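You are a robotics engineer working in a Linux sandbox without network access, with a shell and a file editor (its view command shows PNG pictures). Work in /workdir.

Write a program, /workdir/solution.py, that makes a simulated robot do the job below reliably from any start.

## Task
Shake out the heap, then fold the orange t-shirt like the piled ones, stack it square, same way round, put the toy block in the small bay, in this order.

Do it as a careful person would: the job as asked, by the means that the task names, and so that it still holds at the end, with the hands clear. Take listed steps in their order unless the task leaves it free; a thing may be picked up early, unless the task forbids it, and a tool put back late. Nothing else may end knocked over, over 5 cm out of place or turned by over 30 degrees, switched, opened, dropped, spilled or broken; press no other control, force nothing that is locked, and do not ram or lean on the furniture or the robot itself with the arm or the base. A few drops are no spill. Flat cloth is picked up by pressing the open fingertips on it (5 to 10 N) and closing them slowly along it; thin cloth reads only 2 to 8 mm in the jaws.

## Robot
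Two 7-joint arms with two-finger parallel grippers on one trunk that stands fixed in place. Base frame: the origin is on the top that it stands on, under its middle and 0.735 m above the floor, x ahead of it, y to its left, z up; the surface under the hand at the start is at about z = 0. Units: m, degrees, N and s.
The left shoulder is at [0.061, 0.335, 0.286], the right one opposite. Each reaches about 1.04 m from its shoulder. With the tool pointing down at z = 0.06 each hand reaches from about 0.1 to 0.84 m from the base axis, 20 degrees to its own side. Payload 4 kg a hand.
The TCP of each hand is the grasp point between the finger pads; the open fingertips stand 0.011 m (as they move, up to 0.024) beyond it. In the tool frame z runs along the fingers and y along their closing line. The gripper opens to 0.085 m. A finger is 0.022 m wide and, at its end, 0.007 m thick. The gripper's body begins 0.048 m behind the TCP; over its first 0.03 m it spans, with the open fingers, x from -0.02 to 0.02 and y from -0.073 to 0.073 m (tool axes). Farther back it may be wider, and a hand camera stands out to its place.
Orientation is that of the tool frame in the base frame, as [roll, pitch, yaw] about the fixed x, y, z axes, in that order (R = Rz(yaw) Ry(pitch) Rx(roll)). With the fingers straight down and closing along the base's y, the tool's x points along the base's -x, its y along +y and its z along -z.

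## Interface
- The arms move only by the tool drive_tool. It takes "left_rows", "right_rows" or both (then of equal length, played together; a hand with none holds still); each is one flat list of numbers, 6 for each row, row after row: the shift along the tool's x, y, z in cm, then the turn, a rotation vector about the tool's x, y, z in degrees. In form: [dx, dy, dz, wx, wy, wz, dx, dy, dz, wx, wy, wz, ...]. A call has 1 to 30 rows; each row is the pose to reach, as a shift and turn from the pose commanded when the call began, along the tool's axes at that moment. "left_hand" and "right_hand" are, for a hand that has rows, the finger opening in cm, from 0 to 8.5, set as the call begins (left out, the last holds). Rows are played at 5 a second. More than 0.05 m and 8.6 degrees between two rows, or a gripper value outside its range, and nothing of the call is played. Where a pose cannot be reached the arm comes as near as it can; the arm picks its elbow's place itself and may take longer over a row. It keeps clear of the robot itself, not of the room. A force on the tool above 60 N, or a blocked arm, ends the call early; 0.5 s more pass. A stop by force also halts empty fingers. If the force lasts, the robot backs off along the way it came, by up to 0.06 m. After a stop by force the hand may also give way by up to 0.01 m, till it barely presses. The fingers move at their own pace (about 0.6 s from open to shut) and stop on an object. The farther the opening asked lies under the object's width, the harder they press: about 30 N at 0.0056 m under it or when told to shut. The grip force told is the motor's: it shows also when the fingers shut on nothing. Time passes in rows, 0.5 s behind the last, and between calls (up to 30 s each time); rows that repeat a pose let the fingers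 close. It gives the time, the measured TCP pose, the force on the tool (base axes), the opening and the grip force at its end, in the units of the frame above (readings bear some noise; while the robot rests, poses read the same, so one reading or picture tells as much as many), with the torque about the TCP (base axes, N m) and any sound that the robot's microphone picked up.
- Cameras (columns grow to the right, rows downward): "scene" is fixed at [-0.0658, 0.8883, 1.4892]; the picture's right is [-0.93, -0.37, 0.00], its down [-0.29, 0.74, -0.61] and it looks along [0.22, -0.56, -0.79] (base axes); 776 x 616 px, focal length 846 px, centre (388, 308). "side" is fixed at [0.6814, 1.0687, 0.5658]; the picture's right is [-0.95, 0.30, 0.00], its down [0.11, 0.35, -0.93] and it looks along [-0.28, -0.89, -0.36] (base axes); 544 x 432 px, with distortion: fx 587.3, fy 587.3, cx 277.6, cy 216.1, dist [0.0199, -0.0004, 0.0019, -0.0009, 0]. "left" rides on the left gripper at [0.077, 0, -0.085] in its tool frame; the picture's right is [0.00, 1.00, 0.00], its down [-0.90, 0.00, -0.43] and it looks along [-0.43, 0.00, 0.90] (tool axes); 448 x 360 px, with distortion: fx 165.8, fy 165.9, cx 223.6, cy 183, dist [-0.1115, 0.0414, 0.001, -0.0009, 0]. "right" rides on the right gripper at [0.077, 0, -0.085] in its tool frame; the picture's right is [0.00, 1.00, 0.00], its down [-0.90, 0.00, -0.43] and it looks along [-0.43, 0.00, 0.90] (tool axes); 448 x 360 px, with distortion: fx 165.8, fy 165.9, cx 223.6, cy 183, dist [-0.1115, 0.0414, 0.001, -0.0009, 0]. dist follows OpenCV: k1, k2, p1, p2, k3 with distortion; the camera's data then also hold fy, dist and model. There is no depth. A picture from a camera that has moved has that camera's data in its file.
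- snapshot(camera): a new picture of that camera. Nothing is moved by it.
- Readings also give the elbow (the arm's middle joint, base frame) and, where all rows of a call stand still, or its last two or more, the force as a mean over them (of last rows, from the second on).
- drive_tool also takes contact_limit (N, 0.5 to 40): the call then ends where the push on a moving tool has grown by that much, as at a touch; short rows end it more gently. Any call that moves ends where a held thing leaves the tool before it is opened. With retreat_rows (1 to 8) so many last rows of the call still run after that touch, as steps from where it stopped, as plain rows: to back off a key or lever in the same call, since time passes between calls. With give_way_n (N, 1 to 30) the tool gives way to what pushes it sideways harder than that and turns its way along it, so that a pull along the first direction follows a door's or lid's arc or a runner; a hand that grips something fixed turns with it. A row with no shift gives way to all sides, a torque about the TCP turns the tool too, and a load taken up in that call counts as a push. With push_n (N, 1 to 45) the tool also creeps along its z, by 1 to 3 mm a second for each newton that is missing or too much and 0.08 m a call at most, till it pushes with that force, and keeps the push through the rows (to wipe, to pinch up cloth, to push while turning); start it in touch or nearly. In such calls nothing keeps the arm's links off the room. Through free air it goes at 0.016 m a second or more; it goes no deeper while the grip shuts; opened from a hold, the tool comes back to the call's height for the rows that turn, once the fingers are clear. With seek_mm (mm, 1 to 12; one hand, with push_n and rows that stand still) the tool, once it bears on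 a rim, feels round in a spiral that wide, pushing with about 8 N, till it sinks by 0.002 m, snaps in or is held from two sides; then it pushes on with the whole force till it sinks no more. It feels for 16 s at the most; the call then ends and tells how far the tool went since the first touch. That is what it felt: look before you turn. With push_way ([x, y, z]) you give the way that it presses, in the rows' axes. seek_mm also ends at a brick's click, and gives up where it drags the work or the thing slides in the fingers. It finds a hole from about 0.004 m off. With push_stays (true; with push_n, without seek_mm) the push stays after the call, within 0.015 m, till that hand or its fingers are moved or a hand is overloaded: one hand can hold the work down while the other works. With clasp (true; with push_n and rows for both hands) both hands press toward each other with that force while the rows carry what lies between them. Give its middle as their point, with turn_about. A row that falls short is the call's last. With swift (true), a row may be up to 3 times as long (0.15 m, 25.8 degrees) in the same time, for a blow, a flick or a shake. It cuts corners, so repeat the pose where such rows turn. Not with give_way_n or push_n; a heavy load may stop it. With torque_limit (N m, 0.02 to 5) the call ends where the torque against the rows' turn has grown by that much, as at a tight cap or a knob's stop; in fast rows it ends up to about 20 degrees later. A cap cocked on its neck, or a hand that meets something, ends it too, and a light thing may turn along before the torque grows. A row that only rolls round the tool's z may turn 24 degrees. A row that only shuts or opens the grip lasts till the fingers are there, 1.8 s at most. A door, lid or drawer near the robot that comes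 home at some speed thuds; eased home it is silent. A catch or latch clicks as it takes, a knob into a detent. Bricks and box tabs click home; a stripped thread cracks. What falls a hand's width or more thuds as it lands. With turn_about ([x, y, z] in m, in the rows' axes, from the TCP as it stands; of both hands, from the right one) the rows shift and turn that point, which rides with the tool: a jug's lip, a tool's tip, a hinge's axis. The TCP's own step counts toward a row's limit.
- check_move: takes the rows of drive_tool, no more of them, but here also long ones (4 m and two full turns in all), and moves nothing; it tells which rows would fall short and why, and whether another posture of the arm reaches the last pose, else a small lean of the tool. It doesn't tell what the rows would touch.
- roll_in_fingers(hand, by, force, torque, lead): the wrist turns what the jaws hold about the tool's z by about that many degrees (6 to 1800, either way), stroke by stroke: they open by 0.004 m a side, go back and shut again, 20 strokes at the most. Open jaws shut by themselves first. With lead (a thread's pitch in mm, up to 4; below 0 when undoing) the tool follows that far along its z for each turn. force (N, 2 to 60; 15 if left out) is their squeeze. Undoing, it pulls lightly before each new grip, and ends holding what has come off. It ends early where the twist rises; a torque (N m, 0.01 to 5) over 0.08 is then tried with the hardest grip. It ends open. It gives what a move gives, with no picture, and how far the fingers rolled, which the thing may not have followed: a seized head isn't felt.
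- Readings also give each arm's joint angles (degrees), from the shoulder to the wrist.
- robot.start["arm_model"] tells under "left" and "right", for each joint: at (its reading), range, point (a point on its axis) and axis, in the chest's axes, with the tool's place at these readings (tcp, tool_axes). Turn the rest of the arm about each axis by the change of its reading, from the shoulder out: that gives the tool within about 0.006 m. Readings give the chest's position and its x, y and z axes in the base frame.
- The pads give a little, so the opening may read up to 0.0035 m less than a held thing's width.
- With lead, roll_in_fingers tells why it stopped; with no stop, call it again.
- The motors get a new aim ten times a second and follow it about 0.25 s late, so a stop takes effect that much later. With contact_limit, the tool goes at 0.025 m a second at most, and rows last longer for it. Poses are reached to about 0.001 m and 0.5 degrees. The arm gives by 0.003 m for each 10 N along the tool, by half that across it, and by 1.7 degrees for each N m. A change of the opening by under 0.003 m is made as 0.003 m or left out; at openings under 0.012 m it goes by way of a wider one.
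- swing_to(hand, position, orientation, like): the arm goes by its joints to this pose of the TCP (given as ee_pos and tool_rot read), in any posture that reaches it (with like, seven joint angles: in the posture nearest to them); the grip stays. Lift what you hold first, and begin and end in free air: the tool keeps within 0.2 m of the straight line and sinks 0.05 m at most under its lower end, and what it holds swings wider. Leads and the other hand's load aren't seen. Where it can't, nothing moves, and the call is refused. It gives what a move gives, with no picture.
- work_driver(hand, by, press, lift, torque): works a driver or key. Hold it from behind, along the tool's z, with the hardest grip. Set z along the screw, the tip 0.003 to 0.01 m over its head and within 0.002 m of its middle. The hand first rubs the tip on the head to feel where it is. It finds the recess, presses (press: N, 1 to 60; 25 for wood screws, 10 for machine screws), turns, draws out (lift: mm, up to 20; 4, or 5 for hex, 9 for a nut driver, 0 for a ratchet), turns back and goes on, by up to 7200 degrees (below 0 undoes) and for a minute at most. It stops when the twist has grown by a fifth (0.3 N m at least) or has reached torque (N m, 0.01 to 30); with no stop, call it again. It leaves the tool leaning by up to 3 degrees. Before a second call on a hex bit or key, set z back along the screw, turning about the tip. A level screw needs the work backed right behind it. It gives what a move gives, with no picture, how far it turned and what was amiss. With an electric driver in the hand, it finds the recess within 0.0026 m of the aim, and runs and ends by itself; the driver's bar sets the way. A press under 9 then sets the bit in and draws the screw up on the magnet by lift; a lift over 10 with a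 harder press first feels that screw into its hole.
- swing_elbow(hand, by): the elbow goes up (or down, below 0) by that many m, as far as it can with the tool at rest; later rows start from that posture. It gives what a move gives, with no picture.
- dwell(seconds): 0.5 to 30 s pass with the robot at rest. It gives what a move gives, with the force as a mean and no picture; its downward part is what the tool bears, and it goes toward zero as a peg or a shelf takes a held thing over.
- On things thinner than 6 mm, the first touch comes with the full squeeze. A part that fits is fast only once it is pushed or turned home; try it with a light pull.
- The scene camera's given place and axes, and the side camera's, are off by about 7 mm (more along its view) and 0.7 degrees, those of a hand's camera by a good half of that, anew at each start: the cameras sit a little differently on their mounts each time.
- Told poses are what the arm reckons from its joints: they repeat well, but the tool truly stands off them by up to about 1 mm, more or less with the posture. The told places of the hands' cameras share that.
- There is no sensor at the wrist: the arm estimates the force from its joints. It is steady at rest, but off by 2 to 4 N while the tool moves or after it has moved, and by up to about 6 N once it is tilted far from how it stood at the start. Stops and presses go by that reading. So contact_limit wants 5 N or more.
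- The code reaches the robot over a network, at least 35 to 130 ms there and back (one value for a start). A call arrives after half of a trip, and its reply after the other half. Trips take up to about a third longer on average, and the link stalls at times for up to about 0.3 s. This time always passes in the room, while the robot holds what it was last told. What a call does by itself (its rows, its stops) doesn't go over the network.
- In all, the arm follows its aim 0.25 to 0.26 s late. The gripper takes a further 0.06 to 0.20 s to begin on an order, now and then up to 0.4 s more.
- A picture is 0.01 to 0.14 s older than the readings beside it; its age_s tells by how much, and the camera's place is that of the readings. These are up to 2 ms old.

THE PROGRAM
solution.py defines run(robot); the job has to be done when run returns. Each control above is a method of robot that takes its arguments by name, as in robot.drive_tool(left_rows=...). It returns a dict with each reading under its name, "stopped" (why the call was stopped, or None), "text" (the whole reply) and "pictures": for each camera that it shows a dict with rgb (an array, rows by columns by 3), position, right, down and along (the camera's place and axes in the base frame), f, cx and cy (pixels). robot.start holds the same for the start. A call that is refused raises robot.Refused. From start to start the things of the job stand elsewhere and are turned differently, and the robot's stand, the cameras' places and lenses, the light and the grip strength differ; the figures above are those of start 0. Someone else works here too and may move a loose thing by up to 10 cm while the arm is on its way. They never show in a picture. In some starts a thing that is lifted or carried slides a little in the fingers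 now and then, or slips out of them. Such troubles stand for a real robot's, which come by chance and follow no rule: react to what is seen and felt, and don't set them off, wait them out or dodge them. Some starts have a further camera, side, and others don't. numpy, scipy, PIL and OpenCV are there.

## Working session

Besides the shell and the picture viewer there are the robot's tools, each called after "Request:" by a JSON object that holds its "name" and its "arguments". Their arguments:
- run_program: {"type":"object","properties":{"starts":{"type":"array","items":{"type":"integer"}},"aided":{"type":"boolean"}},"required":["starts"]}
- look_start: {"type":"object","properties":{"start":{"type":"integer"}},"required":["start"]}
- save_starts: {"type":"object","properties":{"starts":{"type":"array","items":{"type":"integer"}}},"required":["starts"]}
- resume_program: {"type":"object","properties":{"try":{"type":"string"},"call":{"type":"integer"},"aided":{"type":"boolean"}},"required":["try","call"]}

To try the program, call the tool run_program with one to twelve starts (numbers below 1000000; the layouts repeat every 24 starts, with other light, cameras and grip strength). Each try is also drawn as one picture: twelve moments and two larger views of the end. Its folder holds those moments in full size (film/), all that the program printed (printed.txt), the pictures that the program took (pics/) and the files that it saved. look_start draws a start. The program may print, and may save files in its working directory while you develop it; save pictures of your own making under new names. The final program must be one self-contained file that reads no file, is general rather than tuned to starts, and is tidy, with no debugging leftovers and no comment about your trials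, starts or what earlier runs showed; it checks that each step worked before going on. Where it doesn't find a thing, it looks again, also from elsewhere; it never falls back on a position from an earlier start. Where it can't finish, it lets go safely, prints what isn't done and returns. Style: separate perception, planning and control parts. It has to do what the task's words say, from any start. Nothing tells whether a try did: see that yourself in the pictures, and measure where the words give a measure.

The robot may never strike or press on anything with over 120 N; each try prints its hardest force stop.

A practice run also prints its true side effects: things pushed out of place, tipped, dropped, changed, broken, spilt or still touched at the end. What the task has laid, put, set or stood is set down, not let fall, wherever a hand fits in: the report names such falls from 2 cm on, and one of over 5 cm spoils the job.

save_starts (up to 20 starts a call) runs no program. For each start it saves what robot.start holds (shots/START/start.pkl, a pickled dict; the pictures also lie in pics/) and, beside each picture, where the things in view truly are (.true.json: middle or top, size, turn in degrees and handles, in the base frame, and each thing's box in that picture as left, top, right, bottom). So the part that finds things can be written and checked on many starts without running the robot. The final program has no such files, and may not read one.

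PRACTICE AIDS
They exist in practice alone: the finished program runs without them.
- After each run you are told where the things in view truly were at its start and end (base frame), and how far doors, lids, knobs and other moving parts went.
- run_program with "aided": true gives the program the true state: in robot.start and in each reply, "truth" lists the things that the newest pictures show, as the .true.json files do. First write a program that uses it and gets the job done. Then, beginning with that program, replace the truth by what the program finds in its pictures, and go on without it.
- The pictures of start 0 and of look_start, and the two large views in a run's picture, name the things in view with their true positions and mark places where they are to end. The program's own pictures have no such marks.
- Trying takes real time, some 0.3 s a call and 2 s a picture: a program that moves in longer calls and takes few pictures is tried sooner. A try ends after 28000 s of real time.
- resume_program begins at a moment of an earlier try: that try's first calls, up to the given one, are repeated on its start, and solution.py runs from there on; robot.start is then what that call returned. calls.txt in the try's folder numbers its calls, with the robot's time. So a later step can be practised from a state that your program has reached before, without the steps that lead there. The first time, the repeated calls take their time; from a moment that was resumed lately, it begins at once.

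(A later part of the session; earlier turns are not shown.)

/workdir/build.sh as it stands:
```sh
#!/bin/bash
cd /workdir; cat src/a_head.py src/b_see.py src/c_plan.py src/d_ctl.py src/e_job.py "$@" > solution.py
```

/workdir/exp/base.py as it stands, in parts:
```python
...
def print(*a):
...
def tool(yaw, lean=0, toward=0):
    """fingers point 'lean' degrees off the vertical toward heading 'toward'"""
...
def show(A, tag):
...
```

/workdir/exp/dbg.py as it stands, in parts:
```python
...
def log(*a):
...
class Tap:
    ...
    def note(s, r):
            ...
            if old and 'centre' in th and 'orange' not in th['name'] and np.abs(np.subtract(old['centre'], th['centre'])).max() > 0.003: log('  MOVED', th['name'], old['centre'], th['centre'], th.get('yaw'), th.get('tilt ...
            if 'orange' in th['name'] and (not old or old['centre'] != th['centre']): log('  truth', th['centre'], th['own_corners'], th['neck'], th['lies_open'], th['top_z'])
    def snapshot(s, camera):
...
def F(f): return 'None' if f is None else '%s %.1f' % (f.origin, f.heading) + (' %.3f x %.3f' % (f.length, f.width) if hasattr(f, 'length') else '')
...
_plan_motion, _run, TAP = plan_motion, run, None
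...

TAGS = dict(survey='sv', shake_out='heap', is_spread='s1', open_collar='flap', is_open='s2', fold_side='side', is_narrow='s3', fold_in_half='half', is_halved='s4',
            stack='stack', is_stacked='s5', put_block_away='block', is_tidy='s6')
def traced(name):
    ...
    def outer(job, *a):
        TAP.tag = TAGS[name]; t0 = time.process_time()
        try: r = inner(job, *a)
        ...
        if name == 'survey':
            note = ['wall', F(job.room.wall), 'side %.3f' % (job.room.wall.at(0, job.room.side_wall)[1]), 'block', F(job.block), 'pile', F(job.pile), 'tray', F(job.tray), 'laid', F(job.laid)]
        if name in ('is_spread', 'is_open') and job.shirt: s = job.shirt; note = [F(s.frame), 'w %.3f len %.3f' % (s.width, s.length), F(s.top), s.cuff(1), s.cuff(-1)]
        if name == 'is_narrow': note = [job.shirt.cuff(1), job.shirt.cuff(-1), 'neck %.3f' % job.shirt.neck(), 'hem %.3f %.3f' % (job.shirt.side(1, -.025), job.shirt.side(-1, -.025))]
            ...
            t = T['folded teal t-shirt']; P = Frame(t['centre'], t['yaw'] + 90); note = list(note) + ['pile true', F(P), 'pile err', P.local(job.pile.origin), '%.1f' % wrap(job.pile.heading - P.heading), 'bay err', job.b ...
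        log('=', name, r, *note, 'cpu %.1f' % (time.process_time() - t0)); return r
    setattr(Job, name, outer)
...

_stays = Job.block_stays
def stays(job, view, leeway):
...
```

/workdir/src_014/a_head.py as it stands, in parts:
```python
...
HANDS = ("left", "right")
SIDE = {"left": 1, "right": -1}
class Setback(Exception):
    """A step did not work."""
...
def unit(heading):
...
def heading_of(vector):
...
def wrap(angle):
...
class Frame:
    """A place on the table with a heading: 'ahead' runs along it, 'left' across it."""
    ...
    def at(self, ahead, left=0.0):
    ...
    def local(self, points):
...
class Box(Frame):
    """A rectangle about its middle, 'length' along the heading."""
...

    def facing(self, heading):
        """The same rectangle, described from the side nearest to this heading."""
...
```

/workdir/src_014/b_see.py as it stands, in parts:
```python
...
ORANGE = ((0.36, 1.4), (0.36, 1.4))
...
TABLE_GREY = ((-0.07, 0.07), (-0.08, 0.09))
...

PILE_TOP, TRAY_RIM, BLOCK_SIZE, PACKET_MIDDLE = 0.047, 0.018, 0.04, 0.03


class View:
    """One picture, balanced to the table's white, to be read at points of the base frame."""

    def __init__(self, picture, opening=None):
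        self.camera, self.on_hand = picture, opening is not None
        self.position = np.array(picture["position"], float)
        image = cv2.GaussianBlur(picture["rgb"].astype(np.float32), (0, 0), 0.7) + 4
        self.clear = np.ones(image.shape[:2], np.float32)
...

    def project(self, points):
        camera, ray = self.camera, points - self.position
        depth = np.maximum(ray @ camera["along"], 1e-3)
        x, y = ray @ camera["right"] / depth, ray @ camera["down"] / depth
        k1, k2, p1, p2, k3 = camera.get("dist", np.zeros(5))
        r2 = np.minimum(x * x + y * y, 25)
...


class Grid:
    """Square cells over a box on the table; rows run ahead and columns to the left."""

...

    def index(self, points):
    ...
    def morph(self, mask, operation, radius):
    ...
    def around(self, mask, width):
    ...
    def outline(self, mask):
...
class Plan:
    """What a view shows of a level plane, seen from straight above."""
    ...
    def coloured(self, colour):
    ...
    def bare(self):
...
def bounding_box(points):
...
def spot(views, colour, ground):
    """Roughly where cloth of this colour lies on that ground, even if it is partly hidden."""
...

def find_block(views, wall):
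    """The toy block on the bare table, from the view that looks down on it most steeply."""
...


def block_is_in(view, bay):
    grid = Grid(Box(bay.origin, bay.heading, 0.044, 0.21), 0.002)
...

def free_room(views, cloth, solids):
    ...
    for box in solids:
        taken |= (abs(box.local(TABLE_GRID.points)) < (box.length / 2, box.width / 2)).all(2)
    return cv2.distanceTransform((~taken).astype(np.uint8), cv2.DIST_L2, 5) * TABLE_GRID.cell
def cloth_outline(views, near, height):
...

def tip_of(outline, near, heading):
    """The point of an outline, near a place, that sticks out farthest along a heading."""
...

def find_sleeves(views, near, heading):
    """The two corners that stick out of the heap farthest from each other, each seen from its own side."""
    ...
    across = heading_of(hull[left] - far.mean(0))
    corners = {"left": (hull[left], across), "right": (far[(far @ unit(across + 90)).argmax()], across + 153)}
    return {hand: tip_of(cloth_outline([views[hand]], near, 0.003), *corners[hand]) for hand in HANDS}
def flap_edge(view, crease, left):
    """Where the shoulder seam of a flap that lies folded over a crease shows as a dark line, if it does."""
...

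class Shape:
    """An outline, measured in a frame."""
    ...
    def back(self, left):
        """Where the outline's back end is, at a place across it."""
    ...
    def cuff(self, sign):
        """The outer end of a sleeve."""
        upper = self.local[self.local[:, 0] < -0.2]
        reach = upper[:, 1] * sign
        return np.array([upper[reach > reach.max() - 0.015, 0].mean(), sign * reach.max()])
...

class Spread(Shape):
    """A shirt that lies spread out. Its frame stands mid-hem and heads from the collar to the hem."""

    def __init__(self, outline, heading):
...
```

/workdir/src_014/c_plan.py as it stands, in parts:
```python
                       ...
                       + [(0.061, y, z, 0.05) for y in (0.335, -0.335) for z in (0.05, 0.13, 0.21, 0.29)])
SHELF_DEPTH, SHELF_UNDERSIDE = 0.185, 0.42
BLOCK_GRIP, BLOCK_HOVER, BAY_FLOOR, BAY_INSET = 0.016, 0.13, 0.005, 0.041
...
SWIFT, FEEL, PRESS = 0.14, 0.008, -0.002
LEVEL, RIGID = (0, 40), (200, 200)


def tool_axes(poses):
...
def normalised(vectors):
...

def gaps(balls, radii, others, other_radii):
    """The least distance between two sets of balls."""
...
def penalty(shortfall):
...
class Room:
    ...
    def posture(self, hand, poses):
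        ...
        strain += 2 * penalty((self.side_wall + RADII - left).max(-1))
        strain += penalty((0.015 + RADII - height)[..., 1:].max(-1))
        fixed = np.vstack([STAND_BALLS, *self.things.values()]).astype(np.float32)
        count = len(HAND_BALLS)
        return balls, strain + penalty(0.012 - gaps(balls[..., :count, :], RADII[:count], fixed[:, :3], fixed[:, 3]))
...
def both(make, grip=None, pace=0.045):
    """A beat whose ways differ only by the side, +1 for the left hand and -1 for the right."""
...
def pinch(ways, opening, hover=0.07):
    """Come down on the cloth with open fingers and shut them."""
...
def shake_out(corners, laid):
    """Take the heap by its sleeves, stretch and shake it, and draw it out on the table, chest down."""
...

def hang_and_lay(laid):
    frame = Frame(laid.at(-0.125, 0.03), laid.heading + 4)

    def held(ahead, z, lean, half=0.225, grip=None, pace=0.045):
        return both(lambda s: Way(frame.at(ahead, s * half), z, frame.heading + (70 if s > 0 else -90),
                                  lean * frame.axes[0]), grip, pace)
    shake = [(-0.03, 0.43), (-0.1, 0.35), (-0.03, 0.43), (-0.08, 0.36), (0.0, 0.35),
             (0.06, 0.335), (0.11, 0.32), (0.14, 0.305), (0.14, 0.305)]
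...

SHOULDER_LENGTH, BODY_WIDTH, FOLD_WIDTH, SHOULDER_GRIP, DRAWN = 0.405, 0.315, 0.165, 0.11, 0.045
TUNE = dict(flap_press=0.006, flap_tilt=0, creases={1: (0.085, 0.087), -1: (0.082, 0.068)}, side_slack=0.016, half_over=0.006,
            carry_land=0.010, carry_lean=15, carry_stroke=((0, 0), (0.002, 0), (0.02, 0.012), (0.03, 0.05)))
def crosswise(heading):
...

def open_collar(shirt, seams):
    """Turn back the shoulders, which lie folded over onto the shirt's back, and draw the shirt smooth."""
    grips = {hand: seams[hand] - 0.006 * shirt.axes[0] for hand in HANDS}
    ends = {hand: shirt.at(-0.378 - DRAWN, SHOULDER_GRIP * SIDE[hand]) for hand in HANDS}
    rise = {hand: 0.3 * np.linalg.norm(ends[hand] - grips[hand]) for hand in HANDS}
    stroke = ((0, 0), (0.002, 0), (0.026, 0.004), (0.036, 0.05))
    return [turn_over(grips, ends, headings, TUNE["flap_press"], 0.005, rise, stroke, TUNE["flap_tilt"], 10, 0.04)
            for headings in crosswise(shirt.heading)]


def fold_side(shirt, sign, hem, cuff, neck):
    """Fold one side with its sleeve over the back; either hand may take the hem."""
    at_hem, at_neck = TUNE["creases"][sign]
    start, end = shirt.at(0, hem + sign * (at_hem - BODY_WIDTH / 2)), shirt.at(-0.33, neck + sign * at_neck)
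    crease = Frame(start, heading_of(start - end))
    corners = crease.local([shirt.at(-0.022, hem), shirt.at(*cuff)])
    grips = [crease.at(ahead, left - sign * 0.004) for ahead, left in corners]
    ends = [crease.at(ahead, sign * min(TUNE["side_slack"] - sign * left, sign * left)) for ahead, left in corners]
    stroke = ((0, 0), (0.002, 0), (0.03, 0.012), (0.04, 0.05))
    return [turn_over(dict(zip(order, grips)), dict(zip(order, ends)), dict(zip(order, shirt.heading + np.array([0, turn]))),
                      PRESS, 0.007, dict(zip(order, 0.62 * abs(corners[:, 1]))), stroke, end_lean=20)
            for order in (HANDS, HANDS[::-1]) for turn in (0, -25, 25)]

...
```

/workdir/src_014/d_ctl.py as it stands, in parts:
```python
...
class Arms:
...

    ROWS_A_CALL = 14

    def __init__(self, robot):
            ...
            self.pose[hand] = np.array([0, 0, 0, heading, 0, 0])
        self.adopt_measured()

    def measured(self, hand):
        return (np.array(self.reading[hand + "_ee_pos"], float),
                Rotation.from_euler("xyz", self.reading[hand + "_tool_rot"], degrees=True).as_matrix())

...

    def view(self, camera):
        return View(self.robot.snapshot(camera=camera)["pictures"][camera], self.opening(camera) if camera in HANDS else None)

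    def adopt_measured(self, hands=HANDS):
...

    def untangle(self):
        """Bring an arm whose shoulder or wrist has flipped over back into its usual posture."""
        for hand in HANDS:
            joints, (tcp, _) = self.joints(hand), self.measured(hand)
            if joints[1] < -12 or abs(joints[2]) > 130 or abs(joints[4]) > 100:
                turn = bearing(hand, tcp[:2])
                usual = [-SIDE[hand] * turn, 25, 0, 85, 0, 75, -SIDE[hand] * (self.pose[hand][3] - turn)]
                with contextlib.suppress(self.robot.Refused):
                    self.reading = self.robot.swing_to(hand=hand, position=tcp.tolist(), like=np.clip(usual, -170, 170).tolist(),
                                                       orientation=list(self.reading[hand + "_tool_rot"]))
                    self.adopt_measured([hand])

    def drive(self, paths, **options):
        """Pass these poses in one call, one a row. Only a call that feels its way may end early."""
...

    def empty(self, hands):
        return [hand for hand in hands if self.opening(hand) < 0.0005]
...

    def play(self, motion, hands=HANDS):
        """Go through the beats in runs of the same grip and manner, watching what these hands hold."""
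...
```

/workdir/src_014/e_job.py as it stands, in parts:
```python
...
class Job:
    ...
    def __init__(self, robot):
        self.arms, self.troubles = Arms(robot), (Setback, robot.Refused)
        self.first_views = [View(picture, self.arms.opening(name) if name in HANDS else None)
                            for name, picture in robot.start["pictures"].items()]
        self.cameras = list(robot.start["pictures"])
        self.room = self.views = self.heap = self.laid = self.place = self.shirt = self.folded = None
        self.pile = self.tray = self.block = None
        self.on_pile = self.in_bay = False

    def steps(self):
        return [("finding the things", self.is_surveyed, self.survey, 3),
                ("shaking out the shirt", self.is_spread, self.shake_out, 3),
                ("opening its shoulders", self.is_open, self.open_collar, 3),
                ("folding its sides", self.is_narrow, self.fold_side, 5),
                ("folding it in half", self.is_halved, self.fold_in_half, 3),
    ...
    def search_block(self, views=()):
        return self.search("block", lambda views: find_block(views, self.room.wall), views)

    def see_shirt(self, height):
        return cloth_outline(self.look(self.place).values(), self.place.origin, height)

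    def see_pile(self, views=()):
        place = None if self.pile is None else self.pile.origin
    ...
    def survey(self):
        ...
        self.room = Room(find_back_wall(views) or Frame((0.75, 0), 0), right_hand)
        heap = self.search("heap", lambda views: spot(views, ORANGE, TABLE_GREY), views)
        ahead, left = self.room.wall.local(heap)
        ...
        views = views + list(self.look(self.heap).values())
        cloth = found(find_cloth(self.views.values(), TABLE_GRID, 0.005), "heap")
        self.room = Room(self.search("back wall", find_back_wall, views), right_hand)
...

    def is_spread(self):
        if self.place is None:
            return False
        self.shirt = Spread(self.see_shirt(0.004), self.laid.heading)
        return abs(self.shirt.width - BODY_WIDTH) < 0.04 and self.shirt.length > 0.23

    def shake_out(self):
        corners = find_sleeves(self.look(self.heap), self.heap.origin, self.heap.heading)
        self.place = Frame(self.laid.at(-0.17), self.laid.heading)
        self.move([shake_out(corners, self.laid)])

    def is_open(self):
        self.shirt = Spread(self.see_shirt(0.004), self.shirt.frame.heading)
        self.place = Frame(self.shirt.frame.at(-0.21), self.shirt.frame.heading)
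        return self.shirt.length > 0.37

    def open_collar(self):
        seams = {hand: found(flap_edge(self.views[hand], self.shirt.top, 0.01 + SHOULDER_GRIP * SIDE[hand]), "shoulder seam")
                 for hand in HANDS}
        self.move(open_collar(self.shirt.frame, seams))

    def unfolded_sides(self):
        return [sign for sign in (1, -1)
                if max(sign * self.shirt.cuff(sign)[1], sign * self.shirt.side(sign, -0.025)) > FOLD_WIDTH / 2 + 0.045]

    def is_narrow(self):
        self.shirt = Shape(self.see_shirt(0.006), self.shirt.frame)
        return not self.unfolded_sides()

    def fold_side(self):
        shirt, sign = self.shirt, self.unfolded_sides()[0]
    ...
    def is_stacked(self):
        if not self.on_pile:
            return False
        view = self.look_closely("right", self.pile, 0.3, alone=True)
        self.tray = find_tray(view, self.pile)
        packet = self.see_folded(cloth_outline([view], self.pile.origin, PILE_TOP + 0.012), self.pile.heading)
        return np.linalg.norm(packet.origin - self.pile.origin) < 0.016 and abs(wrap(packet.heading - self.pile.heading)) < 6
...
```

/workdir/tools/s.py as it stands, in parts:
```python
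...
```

```bash
cd /workdir && cat > /tmp/edit.py <<'EOF'
import re
def sub(path, old, new, count=1):
    s=open(path).read(); assert s.count(old)>=1, (path, old[:60]); assert count!=1 or s.count(old)==1, ('many', old[:60]); open(path,'w').write(s.replace(old,new))
def between(path, start, end, new):
    s=open(path).read(); i=s.index(start); j=s.index(end,i) if end else len(s); open(path,'w').write(s[:i]+new+s[j:])
EOF
cat > /tmp/e1.py <<'EOF'
import sys; sys.path.insert(0,'/tmp'); from edit import *
B,C,D,E=('/workdir/src/%s.py'%n for n in ('b_see','c_plan','d_ctl','e_job'))
# ---- perception
sub(B,'''    def __init__(self, picture, opening=None):
        self.camera, self.on_hand = picture, opening is not None
        self.position = np.array(picture["position"], float)
''','''    def __init__(self, picture, opening=None, offset=(0, 0, 0)):
        self.camera, self.on_hand = picture, opening is not None
        self.axes = np.array([picture[name] for name in ("right", "down", "along")], float)
        self.position = picture["position"] + offset @ self.axes
''')
sub(B,'''        camera, ray = self.camera, points - self.position
        depth = np.maximum(ray @ camera["along"], 1e-3)
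        x, y = ray @ camera["right"] / depth, ray @ camera["down"] / depth
''','''        camera, rays = self.camera, (points - self.position) @ self.axes.T
        depth = np.maximum(rays[..., 2], 1e-3)
        x, y = rays[..., 0] / depth, rays[..., 1] / depth
''')
sub(B,'''class Grid:
''','''def mount_offset(view, tcp, tool):
    """How far a hand's camera sits off its told place, in its own axes, judged by the wide open fingers."""
    face, inside, end = 0.0128, 0.0425, -0.0277
    along, across = end + np.linspace(0.0012, 0.028, 9), inside + np.array([0.001, 0.003, 0.005])
    light = list(itertools.product([face], across, along))
    dark = [*itertools.product(face - np.array([0.0015, 0.005]), [inside], along),
            *itertools.product([face], across, (end - 0.001, end - 0.003))]
    marks = np.vstack([np.multiply(light + dark, (1, sign, 1)) for sign in (1, -1)])
    pattern = np.tile([1] * len(light) + [-1] * len(dark), 2)
    pattern = (pattern - pattern.mean()) / pattern.std()
    grey, offset = np.log(view.image.mean(2)), np.zeros(3)
    for step, count in ((0.0015, 10), (0.0003, 6)):
        offsets = offset + step * np.array(list(itertools.product(range(-count, count + 1), repeat=3)))
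        seen = cv2.remap(grey, *view.project(tcp + (marks - offsets[:, None]) @ tool.T), cv2.INTER_LINEAR)
        match = (seen * pattern).mean(1) / (seen.std(1) + 0.02)
        offset = offsets[match.argmax()]
    return view.axes @ tool @ offset * (match.max() > 0.7)


class Grid:
''')
between(B,'def find_block(','def block_is_in','''def block_colour(view, grid, height, tray):
    """The cells that show the block's wood, leaving out those in line with the tray."""
    plan = Plan(view, grid, height)
    mask = plan.coloured(BLOCK_WOOD) & plan.seen
    if tray:
        eye, above = view.position[:2], view.position[2]
        mask &= ~tray.contains(eye + (grid.points - eye) * (above - TRAY_RIM) / (above - height), 0.005)
    return plan, mask


def find_block(views, wall, tray):
    """The toy block on the bare table, from the view that looks down on it most steeply."""
    found = []
    for view in views:
        plan, mask = block_colour(view, TABLE_GRID, BLOCK_SIZE, tray)
        for blob in TABLE_GRID.blobs(TABLE_GRID.morph(mask, cv2.MORPH_OPEN, 0.008), 0.0009, 0.005):
            middle = TABLE_GRID.points[blob].mean(0)
            lettered = np.percentile(plan.red[blob], 90) > LETTER_RED
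            alone = plan.bare()[TABLE_GRID.around(blob, 0.03)].mean() > (0.4 if tray else 0.55)
            if lettered and alone and wall.local(middle)[0] < -0.08:
                offset = view.position[:2] - middle
                found.append((np.linalg.norm(offset) / view.position[2], view, middle))
    if not found:
        return None
    _, view, middle = min(found, key=lambda item: item[0])
    grid = Grid(Box(middle, 0, 0.14, 0.14), 0.001)
    (_, top), (low, foot) = (block_colour(view, grid, height, tray) for height in (BLOCK_SIZE, 0.004))
    mask = grid.morph(top & (foot | ~low.seen), cv2.MORPH_CLOSE, 0.003)
    blobs = grid.blobs(grid.morph(mask, cv2.MORPH_OPEN, 0.003), 0.0005)
    return bounding_box(grid.outline(blobs[0])) if blobs else None


''')
sub(B,'taken |= (abs(box.local(TABLE_GRID.points)) < (box.length / 2, box.width / 2)).all(2)','taken |= box.contains(TABLE_GRID.points)')
sub('/workdir/src/a_head.py','''    def facing(self, heading):''','''    def contains(self, points, margin=0.0):
        return (abs(self.local(points)) < (self.length / 2 + margin, self.width / 2 + margin)).all(-1)

    def facing(self, heading):''')
between(B,'def tip_of(','def find_sleeves','''def tip_of(outline, heading, near=None):
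    """The point of an outline, or of its part near a place, that sticks out farthest along a heading."""
    points = outline if near is None else outline[np.linalg.norm(outline - near, axis=1) < 0.03]
    if not len(points):
        raise Setback("a sleeve is not where it was")
    reach = points @ unit(heading)
    return points[reach > reach.max() - 0.003].mean(0)


''')
sub(B,'''    corners = {"left": (hull[left], across), "right": (far[(far @ unit(across + 90)).argmax()], across + 153)}''',
'''    corners = {"left": (across, hull[left]), "right": (across + 153, far[(far @ unit(across + 90)).argmax()])}''')
sub(B,'''        upper = self.local[self.local[:, 0] < -0.2]
''','''        upper = self.local[self.local[:, 0] < self.local[:, 0].min() + 0.2]
''')
sub(B,'''class Spread(Shape):
    """A shirt that lies spread out. Its frame stands mid-hem and heads from the collar to the hem."""
''','''class Sleeves(Shape):
    """A shirt that has been laid down, however well. Its frame stands between the cuffs and heads for the hem."""

    def __init__(self, outline, heading):
        self.tips = {hand: tip_of(outline, heading + 110 * SIDE[hand]) for hand in HANDS}
        across = self.tips["left"] - self.tips["right"]
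        super().__init__(outline, Frame(self.tips["right"] + across / 2, heading_of(across) - 90))
        self.apart = np.linalg.norm(across) > 0.33 and abs(wrap(self.frame.heading - heading)) < 35
        self.shoulders_out = self.local[abs(self.local[:, 1]) < 0.12, 0].min() < -0.05


class Spread(Shape):
    """A shirt that lies spread out. Its frame stands mid-hem and heads from the collar to the hem."""
''')
open(B,'a').write('''
    def is_even(self, sleeves, length):
        """Whether the body has its full width and at least this length, and lies square to the sleeves."""
        return (abs(self.width - BODY_WIDTH) < 0.03 and self.length > length
                and abs(wrap(self.frame.heading - sleeves.frame.heading)) < 12)
''')
sub(B,'''PILE_TOP, TRAY_RIM, BLOCK_SIZE, PACKET_MIDDLE = 0.047, 0.018, 0.04, 0.03
''','''PILE_TOP, TRAY_RIM, BLOCK_SIZE, PACKET_MIDDLE, BODY_WIDTH = 0.047, 0.018, 0.04, 0.03, 0.315
''')
# ---- planning
sub(C,'SHOULDER_LENGTH, BODY_WIDTH, FOLD_WIDTH, SHOULDER_GRIP, DRAWN = 0.405, 0.315, 0.165, 0.11, 0.045','FOLD_WIDTH, SHOULDER_GRIP, DRAWN = 0.165, 0.11, 0.045')
sub(C,'flap_press=0.006, flap_tilt=0,','flap=(0.005, 6, 0.006, 0.04, 0),')
sub(C,'''        strain += penalty((0.015 + RADII - height)[..., 1:].max(-1))
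''','''        strain += penalty((0.015 + RADII - height)[..., 1:].max(-1))
        strain += penalty((POLE_RADIUS + RADII - np.linalg.norm(balls[..., :2], axis=-1))[..., len(HAND_BALLS):].max(-1))
''')
sub(C,'SHELF_DEPTH, SHELF_UNDERSIDE = 0.185, 0.42','SHELF_DEPTH, SHELF_UNDERSIDE, POLE_RADIUS = 0.185, 0.42, 0.06')
sub(C,'''def gaps(balls''','''def elbow_up_joints(hand, tcp, axes):
    """The arm's seven joint angles for a pose of its tool, with the elbow as high as it goes."""
    reach = tcp - (WRIST_TO_TIP - TCP_TO_TIP) * axes[:, 2] - SHOULDER[hand]
    span = min(np.linalg.norm(reach), UPPER_ARM + FOREARM - 1e-3)
    slope, inner, elbow = np.degrees(np.arccos([
        normalised(reach)[2], (UPPER_ARM ** 2 + span ** 2 - FOREARM ** 2) / (2 * UPPER_ARM * span),
        (span ** 2 - UPPER_ARM ** 2 - FOREARM ** 2) / (2 * UPPER_ARM * FOREARM)]))
    forearm = Rotation.from_euler("ZY", [heading_of(reach), slope - inner + elbow], degrees=True)
    roll, pitch, spin = (forearm.inv() * Rotation.from_matrix(axes)).as_euler("ZYZ", degrees=True)
    if abs(roll) > 90:
        roll, pitch, spin = wrap(roll + 180), -pitch, spin + 180
    side = SIDE[hand]
    return np.array([-side * heading_of(reach), slope - inner, 0, elbow, side * roll, pitch, wrap(side * spin + 180)])


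def gaps(balls''')
sub(C,'''def hang_and_lay(laid):
''','''def shake_again(sleeves, laid):
    """Take a shirt that lies badly by its cuffs, and shake and lay it anew."""
    frame = sleeves.frame
    ways = {hand: Way(sleeves.tips[hand] + frame.axes.T @ (0.008, -0.014 * SIDE[hand]), PRESS, frame.heading + HANGING[hand])
            for hand in HANDS}
    return pinch(ways, 0.05) + [Beat({hand: way._replace(z=0.05) for hand, way in ways.items()})] + hang_and_lay(laid)


def hang_and_lay(laid):
''')
sub(C,'''        return both(lambda s: Way(frame.at(ahead, s * half), z, frame.heading + (70 if s > 0 else -90),
                                  lean * frame.axes[0]), grip, pace)
''','''        return Beat({hand: Way(frame.at(ahead, SIDE[hand] * half), z, frame.heading + HANGING[hand], lean * frame.axes[0])
                     for hand in HANDS}, grip, pace)
''')
sub(C,'''LEVEL, RIGID = (0, 40), (200, 200)
''','''LEVEL, RIGID = (0, 40), (200, 200)
HANGING = {"left": 70, "right": -90}
''')
between(C,'def open_collar','def fold_side','''def open_collar(shirt, seams):
    """Turn back the shoulders, which lie folded over onto the shirt's back, and draw the shirt smooth."""
    press, tilt, inset, opening, lateral = TUNE["flap"]
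    grips = {hand: seams[hand] - inset * shirt.axes[0] for hand in HANDS}
    ends = {hand: shirt.at(-0.384 + inset - DRAWN, SHOULDER_GRIP * SIDE[hand]) for hand in HANDS}
    rise = {hand: 0.3 * np.linalg.norm(ends[hand] - grips[hand]) for hand in HANDS}
    stroke = ((0, 0), (0.002, 0), (0.026, 0.004), (0.036, 0.05))
    choices = [{"left": shirt.heading + a, "right": shirt.heading + b} for a, b in ((0, 0), (20, -20))] if lateral else crosswise(shirt.heading)
    return [turn_over(grips, ends, headings, press, 0.005, rise, stroke, tilt, 10, opening) for headings in choices]


def close_collar(sleeves):
    """Fold the shoulders over onto the back, so that they hang on that side when the cuffs are lifted."""
    places = {hand: (sleeves.back(SHOULDER_GRIP * SIDE[hand]), SHOULDER_GRIP * SIDE[hand]) for hand in HANDS}
    grips = {hand: sleeves.frame.at(ahead + 0.009, left) for hand, (ahead, left) in places.items()}
    ends = {hand: sleeves.frame.at(0.08, left) for hand, (_, left) in places.items()}
    stroke = ((0, 0), (0.002, 0), (0.026, 0.006), (0.036, 0.05))
    return [turn_over(grips, ends, headings, PRESS, 0.01, dict.fromkeys(HANDS, 0.06), stroke)
            for headings in crosswise(sleeves.frame.heading)]


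''')
# ---- control
sub(D,'''        self.adopt_measured()

    def measured''','''        self.adopt_measured()
        self.offsets = {hand: mount_offset(View(robot.start["pictures"][hand], self.opening(hand)), *self.measured(hand))
                        for hand in HANDS}

    def measured''')
sub(D,'''    def view(self, camera):
        return View(self.robot.snapshot(camera=camera)["pictures"][camera], self.opening(camera) if camera in HANDS else None)
''','''    def view(self, camera, reply=None):
        picture = (reply or self.robot.snapshot(camera=camera))["pictures"][camera]
        return View(picture, self.opening(camera), self.offsets[camera]) if camera in HANDS else View(picture)
''')
between(D,'    def untangle','    def drive(','''    def untangle(self):
        """Bring an arm that is well above the table back into its usual posture, if it has drifted out of it."""
        for hand in HANDS:
            tcp, axes = self.measured(hand)
            usual = np.clip(elbow_up_joints(hand, tcp, axes), -172, 172)
            if abs(usual - self.joints(hand)).max() > 20 and self.pose[hand][2] > 0.1:
                with contextlib.suppress(self.robot.Refused):
                    self.reading = self.robot.swing_to(hand=hand, position=tcp.tolist(), like=usual.tolist(),
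                                                       orientation=list(self.reading[hand + "_tool_rot"]))
                    self.adopt_measured([hand])

''')
between(D,'    def empty(','    def play(','''    def empty(self, hands, least=0.0005):
        return [hand for hand in hands if self.opening(hand) < least]

    def shut(self, hands, opening):
        """Shut the fingers; those that get too little for a firm hold try again a little lower."""
        self.set_grip(hands, 0)
        for _ in range(3):
            missed = self.empty(hands, self.FIRM_HOLD)
            if missed and opening < 0.06:
                self.set_grip(missed, opening, sink=-0.008)
                self.set_grip(missed, opening, sink=0.0095)
                self.set_grip(missed, 0)
        if self.empty(hands, self.FIRM_HOLD):
            raise Setback("the fingers got no firm hold")
        self.holding = hands

''')
sub(D,'    ROWS_A_CALL = 14\n','    ROWS_A_CALL, FIRM_HOLD = 14, 0.0014\n')
# ---- job
sub(E,'''        self.first_views = [View(picture, self.arms.opening(name) if name in HANDS else None)
                            for name, picture in robot.start["pictures"].items()]
        self.cameras = list(robot.start["pictures"])
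        self.room = self.views = self.heap = self.laid = self.place = self.shirt = self.folded = None
''','''        self.cameras = list(robot.start["pictures"])
        self.first_views = [self.arms.view(camera, robot.start) for camera in self.cameras]
        self.room = self.views = self.heap = self.laid = self.place = self.sleeves = self.shirt = self.folded = None
''')
sub(E,'''                ("shaking out the shirt", self.is_spread, self.shake_out, 3),
                ("opening its shoulders", self.is_open, self.open_collar, 3),
''','''                ("shaking out the shirt", self.is_spread, self.spread, 12),
''')
sub(E,'find_block(views, self.room.wall)','find_block(views, self.room.wall, self.tray)')
between(E,'    def is_spread','    def unfolded_sides','''    def is_spread(self):
        if self.place is None:
            return False
        outline, self.shirt = self.see_shirt(0.004), None
        self.sleeves = Sleeves(outline, self.laid.heading)
        with contextlib.suppress(Setback):
            self.shirt = Spread(outline, self.laid.heading)
        if not (self.shirt and self.sleeves.apart and self.shirt.is_even(self.sleeves, 0.375)):
            return False
        self.place = Frame(self.shirt.frame.at(-0.21), self.shirt.frame.heading)
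        return True

    def spread(self):
        """Do the next thing that the shirt needs to come to lie flat, by how it lies now."""
        if self.place is None or not self.sleeves.apart:
            self.shake_heap(self.place or self.heap)
        elif self.sleeves.shoulders_out:
            self.move(close_collar(self.sleeves))
        else:
            seams = self.shirt and self.shirt.is_even(self.sleeves, 0.24) and find_seams(self.views, self.shirt.top)
            self.move(open_collar(self.shirt.frame, seams) if seams else [shake_again(self.sleeves, self.laid)])

    def shake_heap(self, heap):
        corners = find_sleeves(self.look(heap), heap.origin, heap.heading)
        try:
            self.move([shake_out(corners, self.laid)])
        finally:
            self.place = Frame(self.laid.at(-0.17), self.laid.heading) if self.arms.has_held else self.place

''')
sub(B,'''class Shape:''','''def find_seams(views, crease):
    """Both shoulder seams of a shirt whose top lies folded over a crease, if both show."""
    seams = {hand: flap_edge(views[hand], crease, 0.01 + SHOULDER_GRIP * SIDE[hand]) for hand in HANDS}
    return None if any(seam is None for seam in seams.values()) else seams


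class Shape:''')
sub(C,'FOLD_WIDTH, SHOULDER_GRIP, DRAWN = 0.165, 0.11, 0.045','FOLD_WIDTH, DRAWN = 0.165, 0.045')
sub(B,'PILE_TOP, TRAY_RIM, BLOCK_SIZE, PACKET_MIDDLE, BODY_WIDTH = 0.047, 0.018, 0.04, 0.03, 0.315','PILE_TOP, TRAY_RIM, BLOCK_SIZE, PACKET_MIDDLE = 0.047, 0.018, 0.04, 0.03\nBODY_WIDTH, SHOULDER_GRIP = 0.315, 0.11')
EOF
python /tmp/e1.py
```

```text
(no output)
```

```bash
cd /workdir && cat > /tmp/e2.py <<'EOF'
import sys; sys.path.insert(0,'/tmp'); from edit import *
B,C,D,E=('/workdir/src/%s.py'%n for n in ('b_see','c_plan','d_ctl','e_job'))
sub(E,'self.room = self.views = self.heap = self.laid','self.room = self.views = self.laid')
between(E,'    def see_shirt','    def see_pile','''    def over_shirt(self, views, heading):
        """The place from which to look down on the shirt, no nearer to the wall than the shelf allows."""
        ahead, left = self.room.wall.local(self.search("shirt", lambda views: spot(views, ORANGE, TABLE_GREY), views))
        return Frame(self.room.wall.at(min(ahead, -0.3), left), heading)

    def see_shirt(self, height):
        place = self.over_shirt(self.look(self.place).values(), self.place.heading)
        if np.linalg.norm(place.origin - self.place.origin) > 0.1:
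            self.place, self.views = place, None
        return cloth_outline(self.look(self.place).values(), self.place.origin, height)

''')
between(E,'        heap = self.search("heap"','        cloth = found(','''        self.place = self.over_shirt(views, self.room.wall.heading)
        views = views + list(self.look(self.place).values())
''')
sub(E,'''        if self.place is None:
            return False
        outline, self.shirt''','''        outline, self.shirt''')
between(E,'        if self.place is None or not self.sleeves.apart','    def unfolded_sides','''        if not self.sleeves.apart:
            motions = [shake_out(find_sleeves(self.views, self.place.origin, self.room.wall.heading), self.laid)]
        elif self.sleeves.shoulders_out:
            motions = close_collar(self.sleeves)
        else:
            seams = self.shirt and self.shirt.is_even(self.sleeves, 0.24) and find_seams(self.views, self.shirt.top)
            motions = open_collar(self.shirt.frame, seams) if seams else [shake_again(self.sleeves, self.laid)]
        self.place = Frame(self.laid.at(-0.19), self.laid.heading)
        self.move(motions)

''')
sub(E,'''        if not self.on_pile:
            self.see_pile()
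''','''        if not self.on_pile:
            if not self.is_halved():
                raise Setback("the folded shirt has come undone")
            self.see_pile()
''')
# wrapper
W='/workdir/exp/dbg.py'
sub(W,"shake_out='heap', is_spread='s1', open_collar='flap', is_open='s2',","spread='spread', is_spread='s1',")
sub(W,"if name in ('is_spread', 'is_open') and job.shirt: s = job.shirt; note = [F(s.frame), 'w %.3f len %.3f' % (s.width, s.length), F(s.top), s.cuff(1), s.cuff(-1)]",
 "if name == 'is_spread' and job.shirt: s = job.shirt; note = [F(s.frame), 'w %.3f len %.3f' % (s.width, s.length), 'twist %.0f' % wrap(s.frame.heading - job.sleeves.frame.heading), job.sleeves.apart, job.sleeves.shoulders_out, s.frame.local(list(job.sleeves.tips.values())).ravel()]")
sub(W,"th['lies_open'], th['top_z'])","th['lies_open'], th['top_z'], th.get('corners'))")
sub(W,"TAP.tag = TAGS[name]; t0 = time.process_time()","outer_tag = TAP.tag; TAP.tag = TAGS[name]; t0 = time.process_time()")
sub(W,"log('=', name, r, *note, 'cpu %.1f' % (time.process_time() - t0)); return r","log('=', name, r, *note, 'cpu %.1f' % (time.process_time() - t0)); TAP.tag = outer_tag; return r")
sub(W,"_stays = Job.block_stays","""def named(name, tag):
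    inner = globals()[name]
    def outer(*a):
        if TAP.tag == 'spread': TAP.tag = tag
        return inner(*a)
    globals()[name] = outer
for _n, _t in (('shake_out', 'heap'), ('open_collar', 'flap'), ('close_collar', 'close'), ('shake_again', 'again')): named(_n, _t)

_stays = Job.block_stays""")
sub(W,"note = ['wall',","note = ['cal', *(1000 * job.arms.offsets[h] for h in HANDS), 'wall',")
EOF
python /tmp/e2.py
cat > exp/vary16.py <<'EOF'

FLAPS = [(0.005, 6, 0.006, 0.04, 0), (0.006, 0, 0.018, 0.03, 0), (0.005, 12, 0.004, 0.04, 0), (0.005, 0, 0.014, 0.035, 1),
         (0.006, 6, 0.011, 0.026, 0), (0.003, 0, 0.022, 0.03, 0)]
def VARY(k):
    global K; K = k
def _run(robot):
    job = Job(robot)
    if job.persist(job.is_surveyed, job.survey, 3): return
    flaps = 0
    for step in range(11):
        try:
            TUNE['flap'] = FLAPS[(K + flaps) % 6]
            if job.is_spread():
                if flaps >= 3: break
                job.place = Frame(job.laid.at(-0.19), job.laid.heading); TAP.tag = 'close'
                job.move(close_collar(job.sleeves)); job.is_spread()
                TAP.tag = 'again'; job.move([shake_again(job.sleeves, job.laid)])
            else:
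                if job.sleeves.apart and not job.sleeves.shoulders_out and job.shirt and job.shirt.is_even(job.sleeves, 0.24) and find_seams(job.views, job.shirt.top):
                    flaps += 1; log('FLAP', FLAPS.index(TUNE['flap']))
                job.spread()
        except job.troubles as e:
            log('SETBACK', e); job.views = None; job.arms.let_go()
EOF
cat > exp/vary0.py <<'EOF'

def VARY(k): pass
EOF
./build.sh exp/dbg.py exp/vary0.py && python -m tools.mock2 0 7 23 && python - <<'EOF'
from tools.s import *
from tools import kin
S=mod(('a_head','b_see','c_plan'))
rng=np.random.default_rng(0)
for h in ('left','right'):
    worst=0
    for k in range(200):
        q=np.array([rng.uniform(-60,60),rng.uniform(0,60),0,rng.uniform(30,120),rng.uniform(-60,60),rng.uniform(20,100),rng.uniform(-170,170)])
        p,R,_,_=kin.fk(h,q); worst=max(worst,abs(S.elbow_up_joints(h,p,R)-q).max())
    print(h,worst)
EOF
grep -m1 '= survey' /tmp/mock_start0/log.txt
```

```text
The shirt is folded and stacked, and the block is in the small bay.
0 ['laid [0.652 0.125] 24.0 pile true [ 0.415 -0.418] 8.0 '] half:10.5 [] t=173 14s
The shirt is folded and stacked, and the block is in the small bay.
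7 ['laid [0.55  0.198] 36.0 pile true [ 0.563 -0.292] 50.0 '] heap:16.8 side:6.9 half:3.2 s4:2.1 stack:2.1 s5:1.6 block:2.3 [] t=176 15s
The shirt is folded and stacked, and the block is in the small bay.
23 ['laid [0.61  0.418] 36.0 pile true [ 0.342 -0.122] -7.0 '] flap:8.9 half:11.0 stack:36.3 [] t=174 15s
left 2.9056649039703757
right 2.6592946927917893
= survey None cal [-3.298 -4.18  -0.996] [-4.2   -0.582 -2.271] wall [ 0.88  -0.207] -1.2 side -0.631 block [0.347 0.273] 16.7 0.036 x 0.031 pile [ 0.419 -0.419] 7.8 0.203 x 0.171 tray [ 0.388 -0.424] -172.1 0.359 x 0.249 laid [0.652 0.125] 24.0 pile true [ 0.415 -0.418] 8.0 pile err [ 0.004 -0.002] -0.2 bay err [ 0.004 -0.001] cpu 9.1
```

```bash
cd /workdir && ./build.sh exp/dbg.py exp/vary16.py && python -c "
L=[7,23,0,3,5,9,11,12,14,16,18,21]
print([1152+24*k+l for k,l in enumerate(L)])" && python -m tools.mock2 0 | cut -c1-300
```

```text
[1159, 1199, 1200, 1227, 1253, 1281, 1307, 1332, 1358, 1384, 1410, 1437]
0 ['laid [0.652 0.125] 24.0 pile true [ 0.415 -0.418] 8.0 '] again:1.9 [] t=264 15s
```

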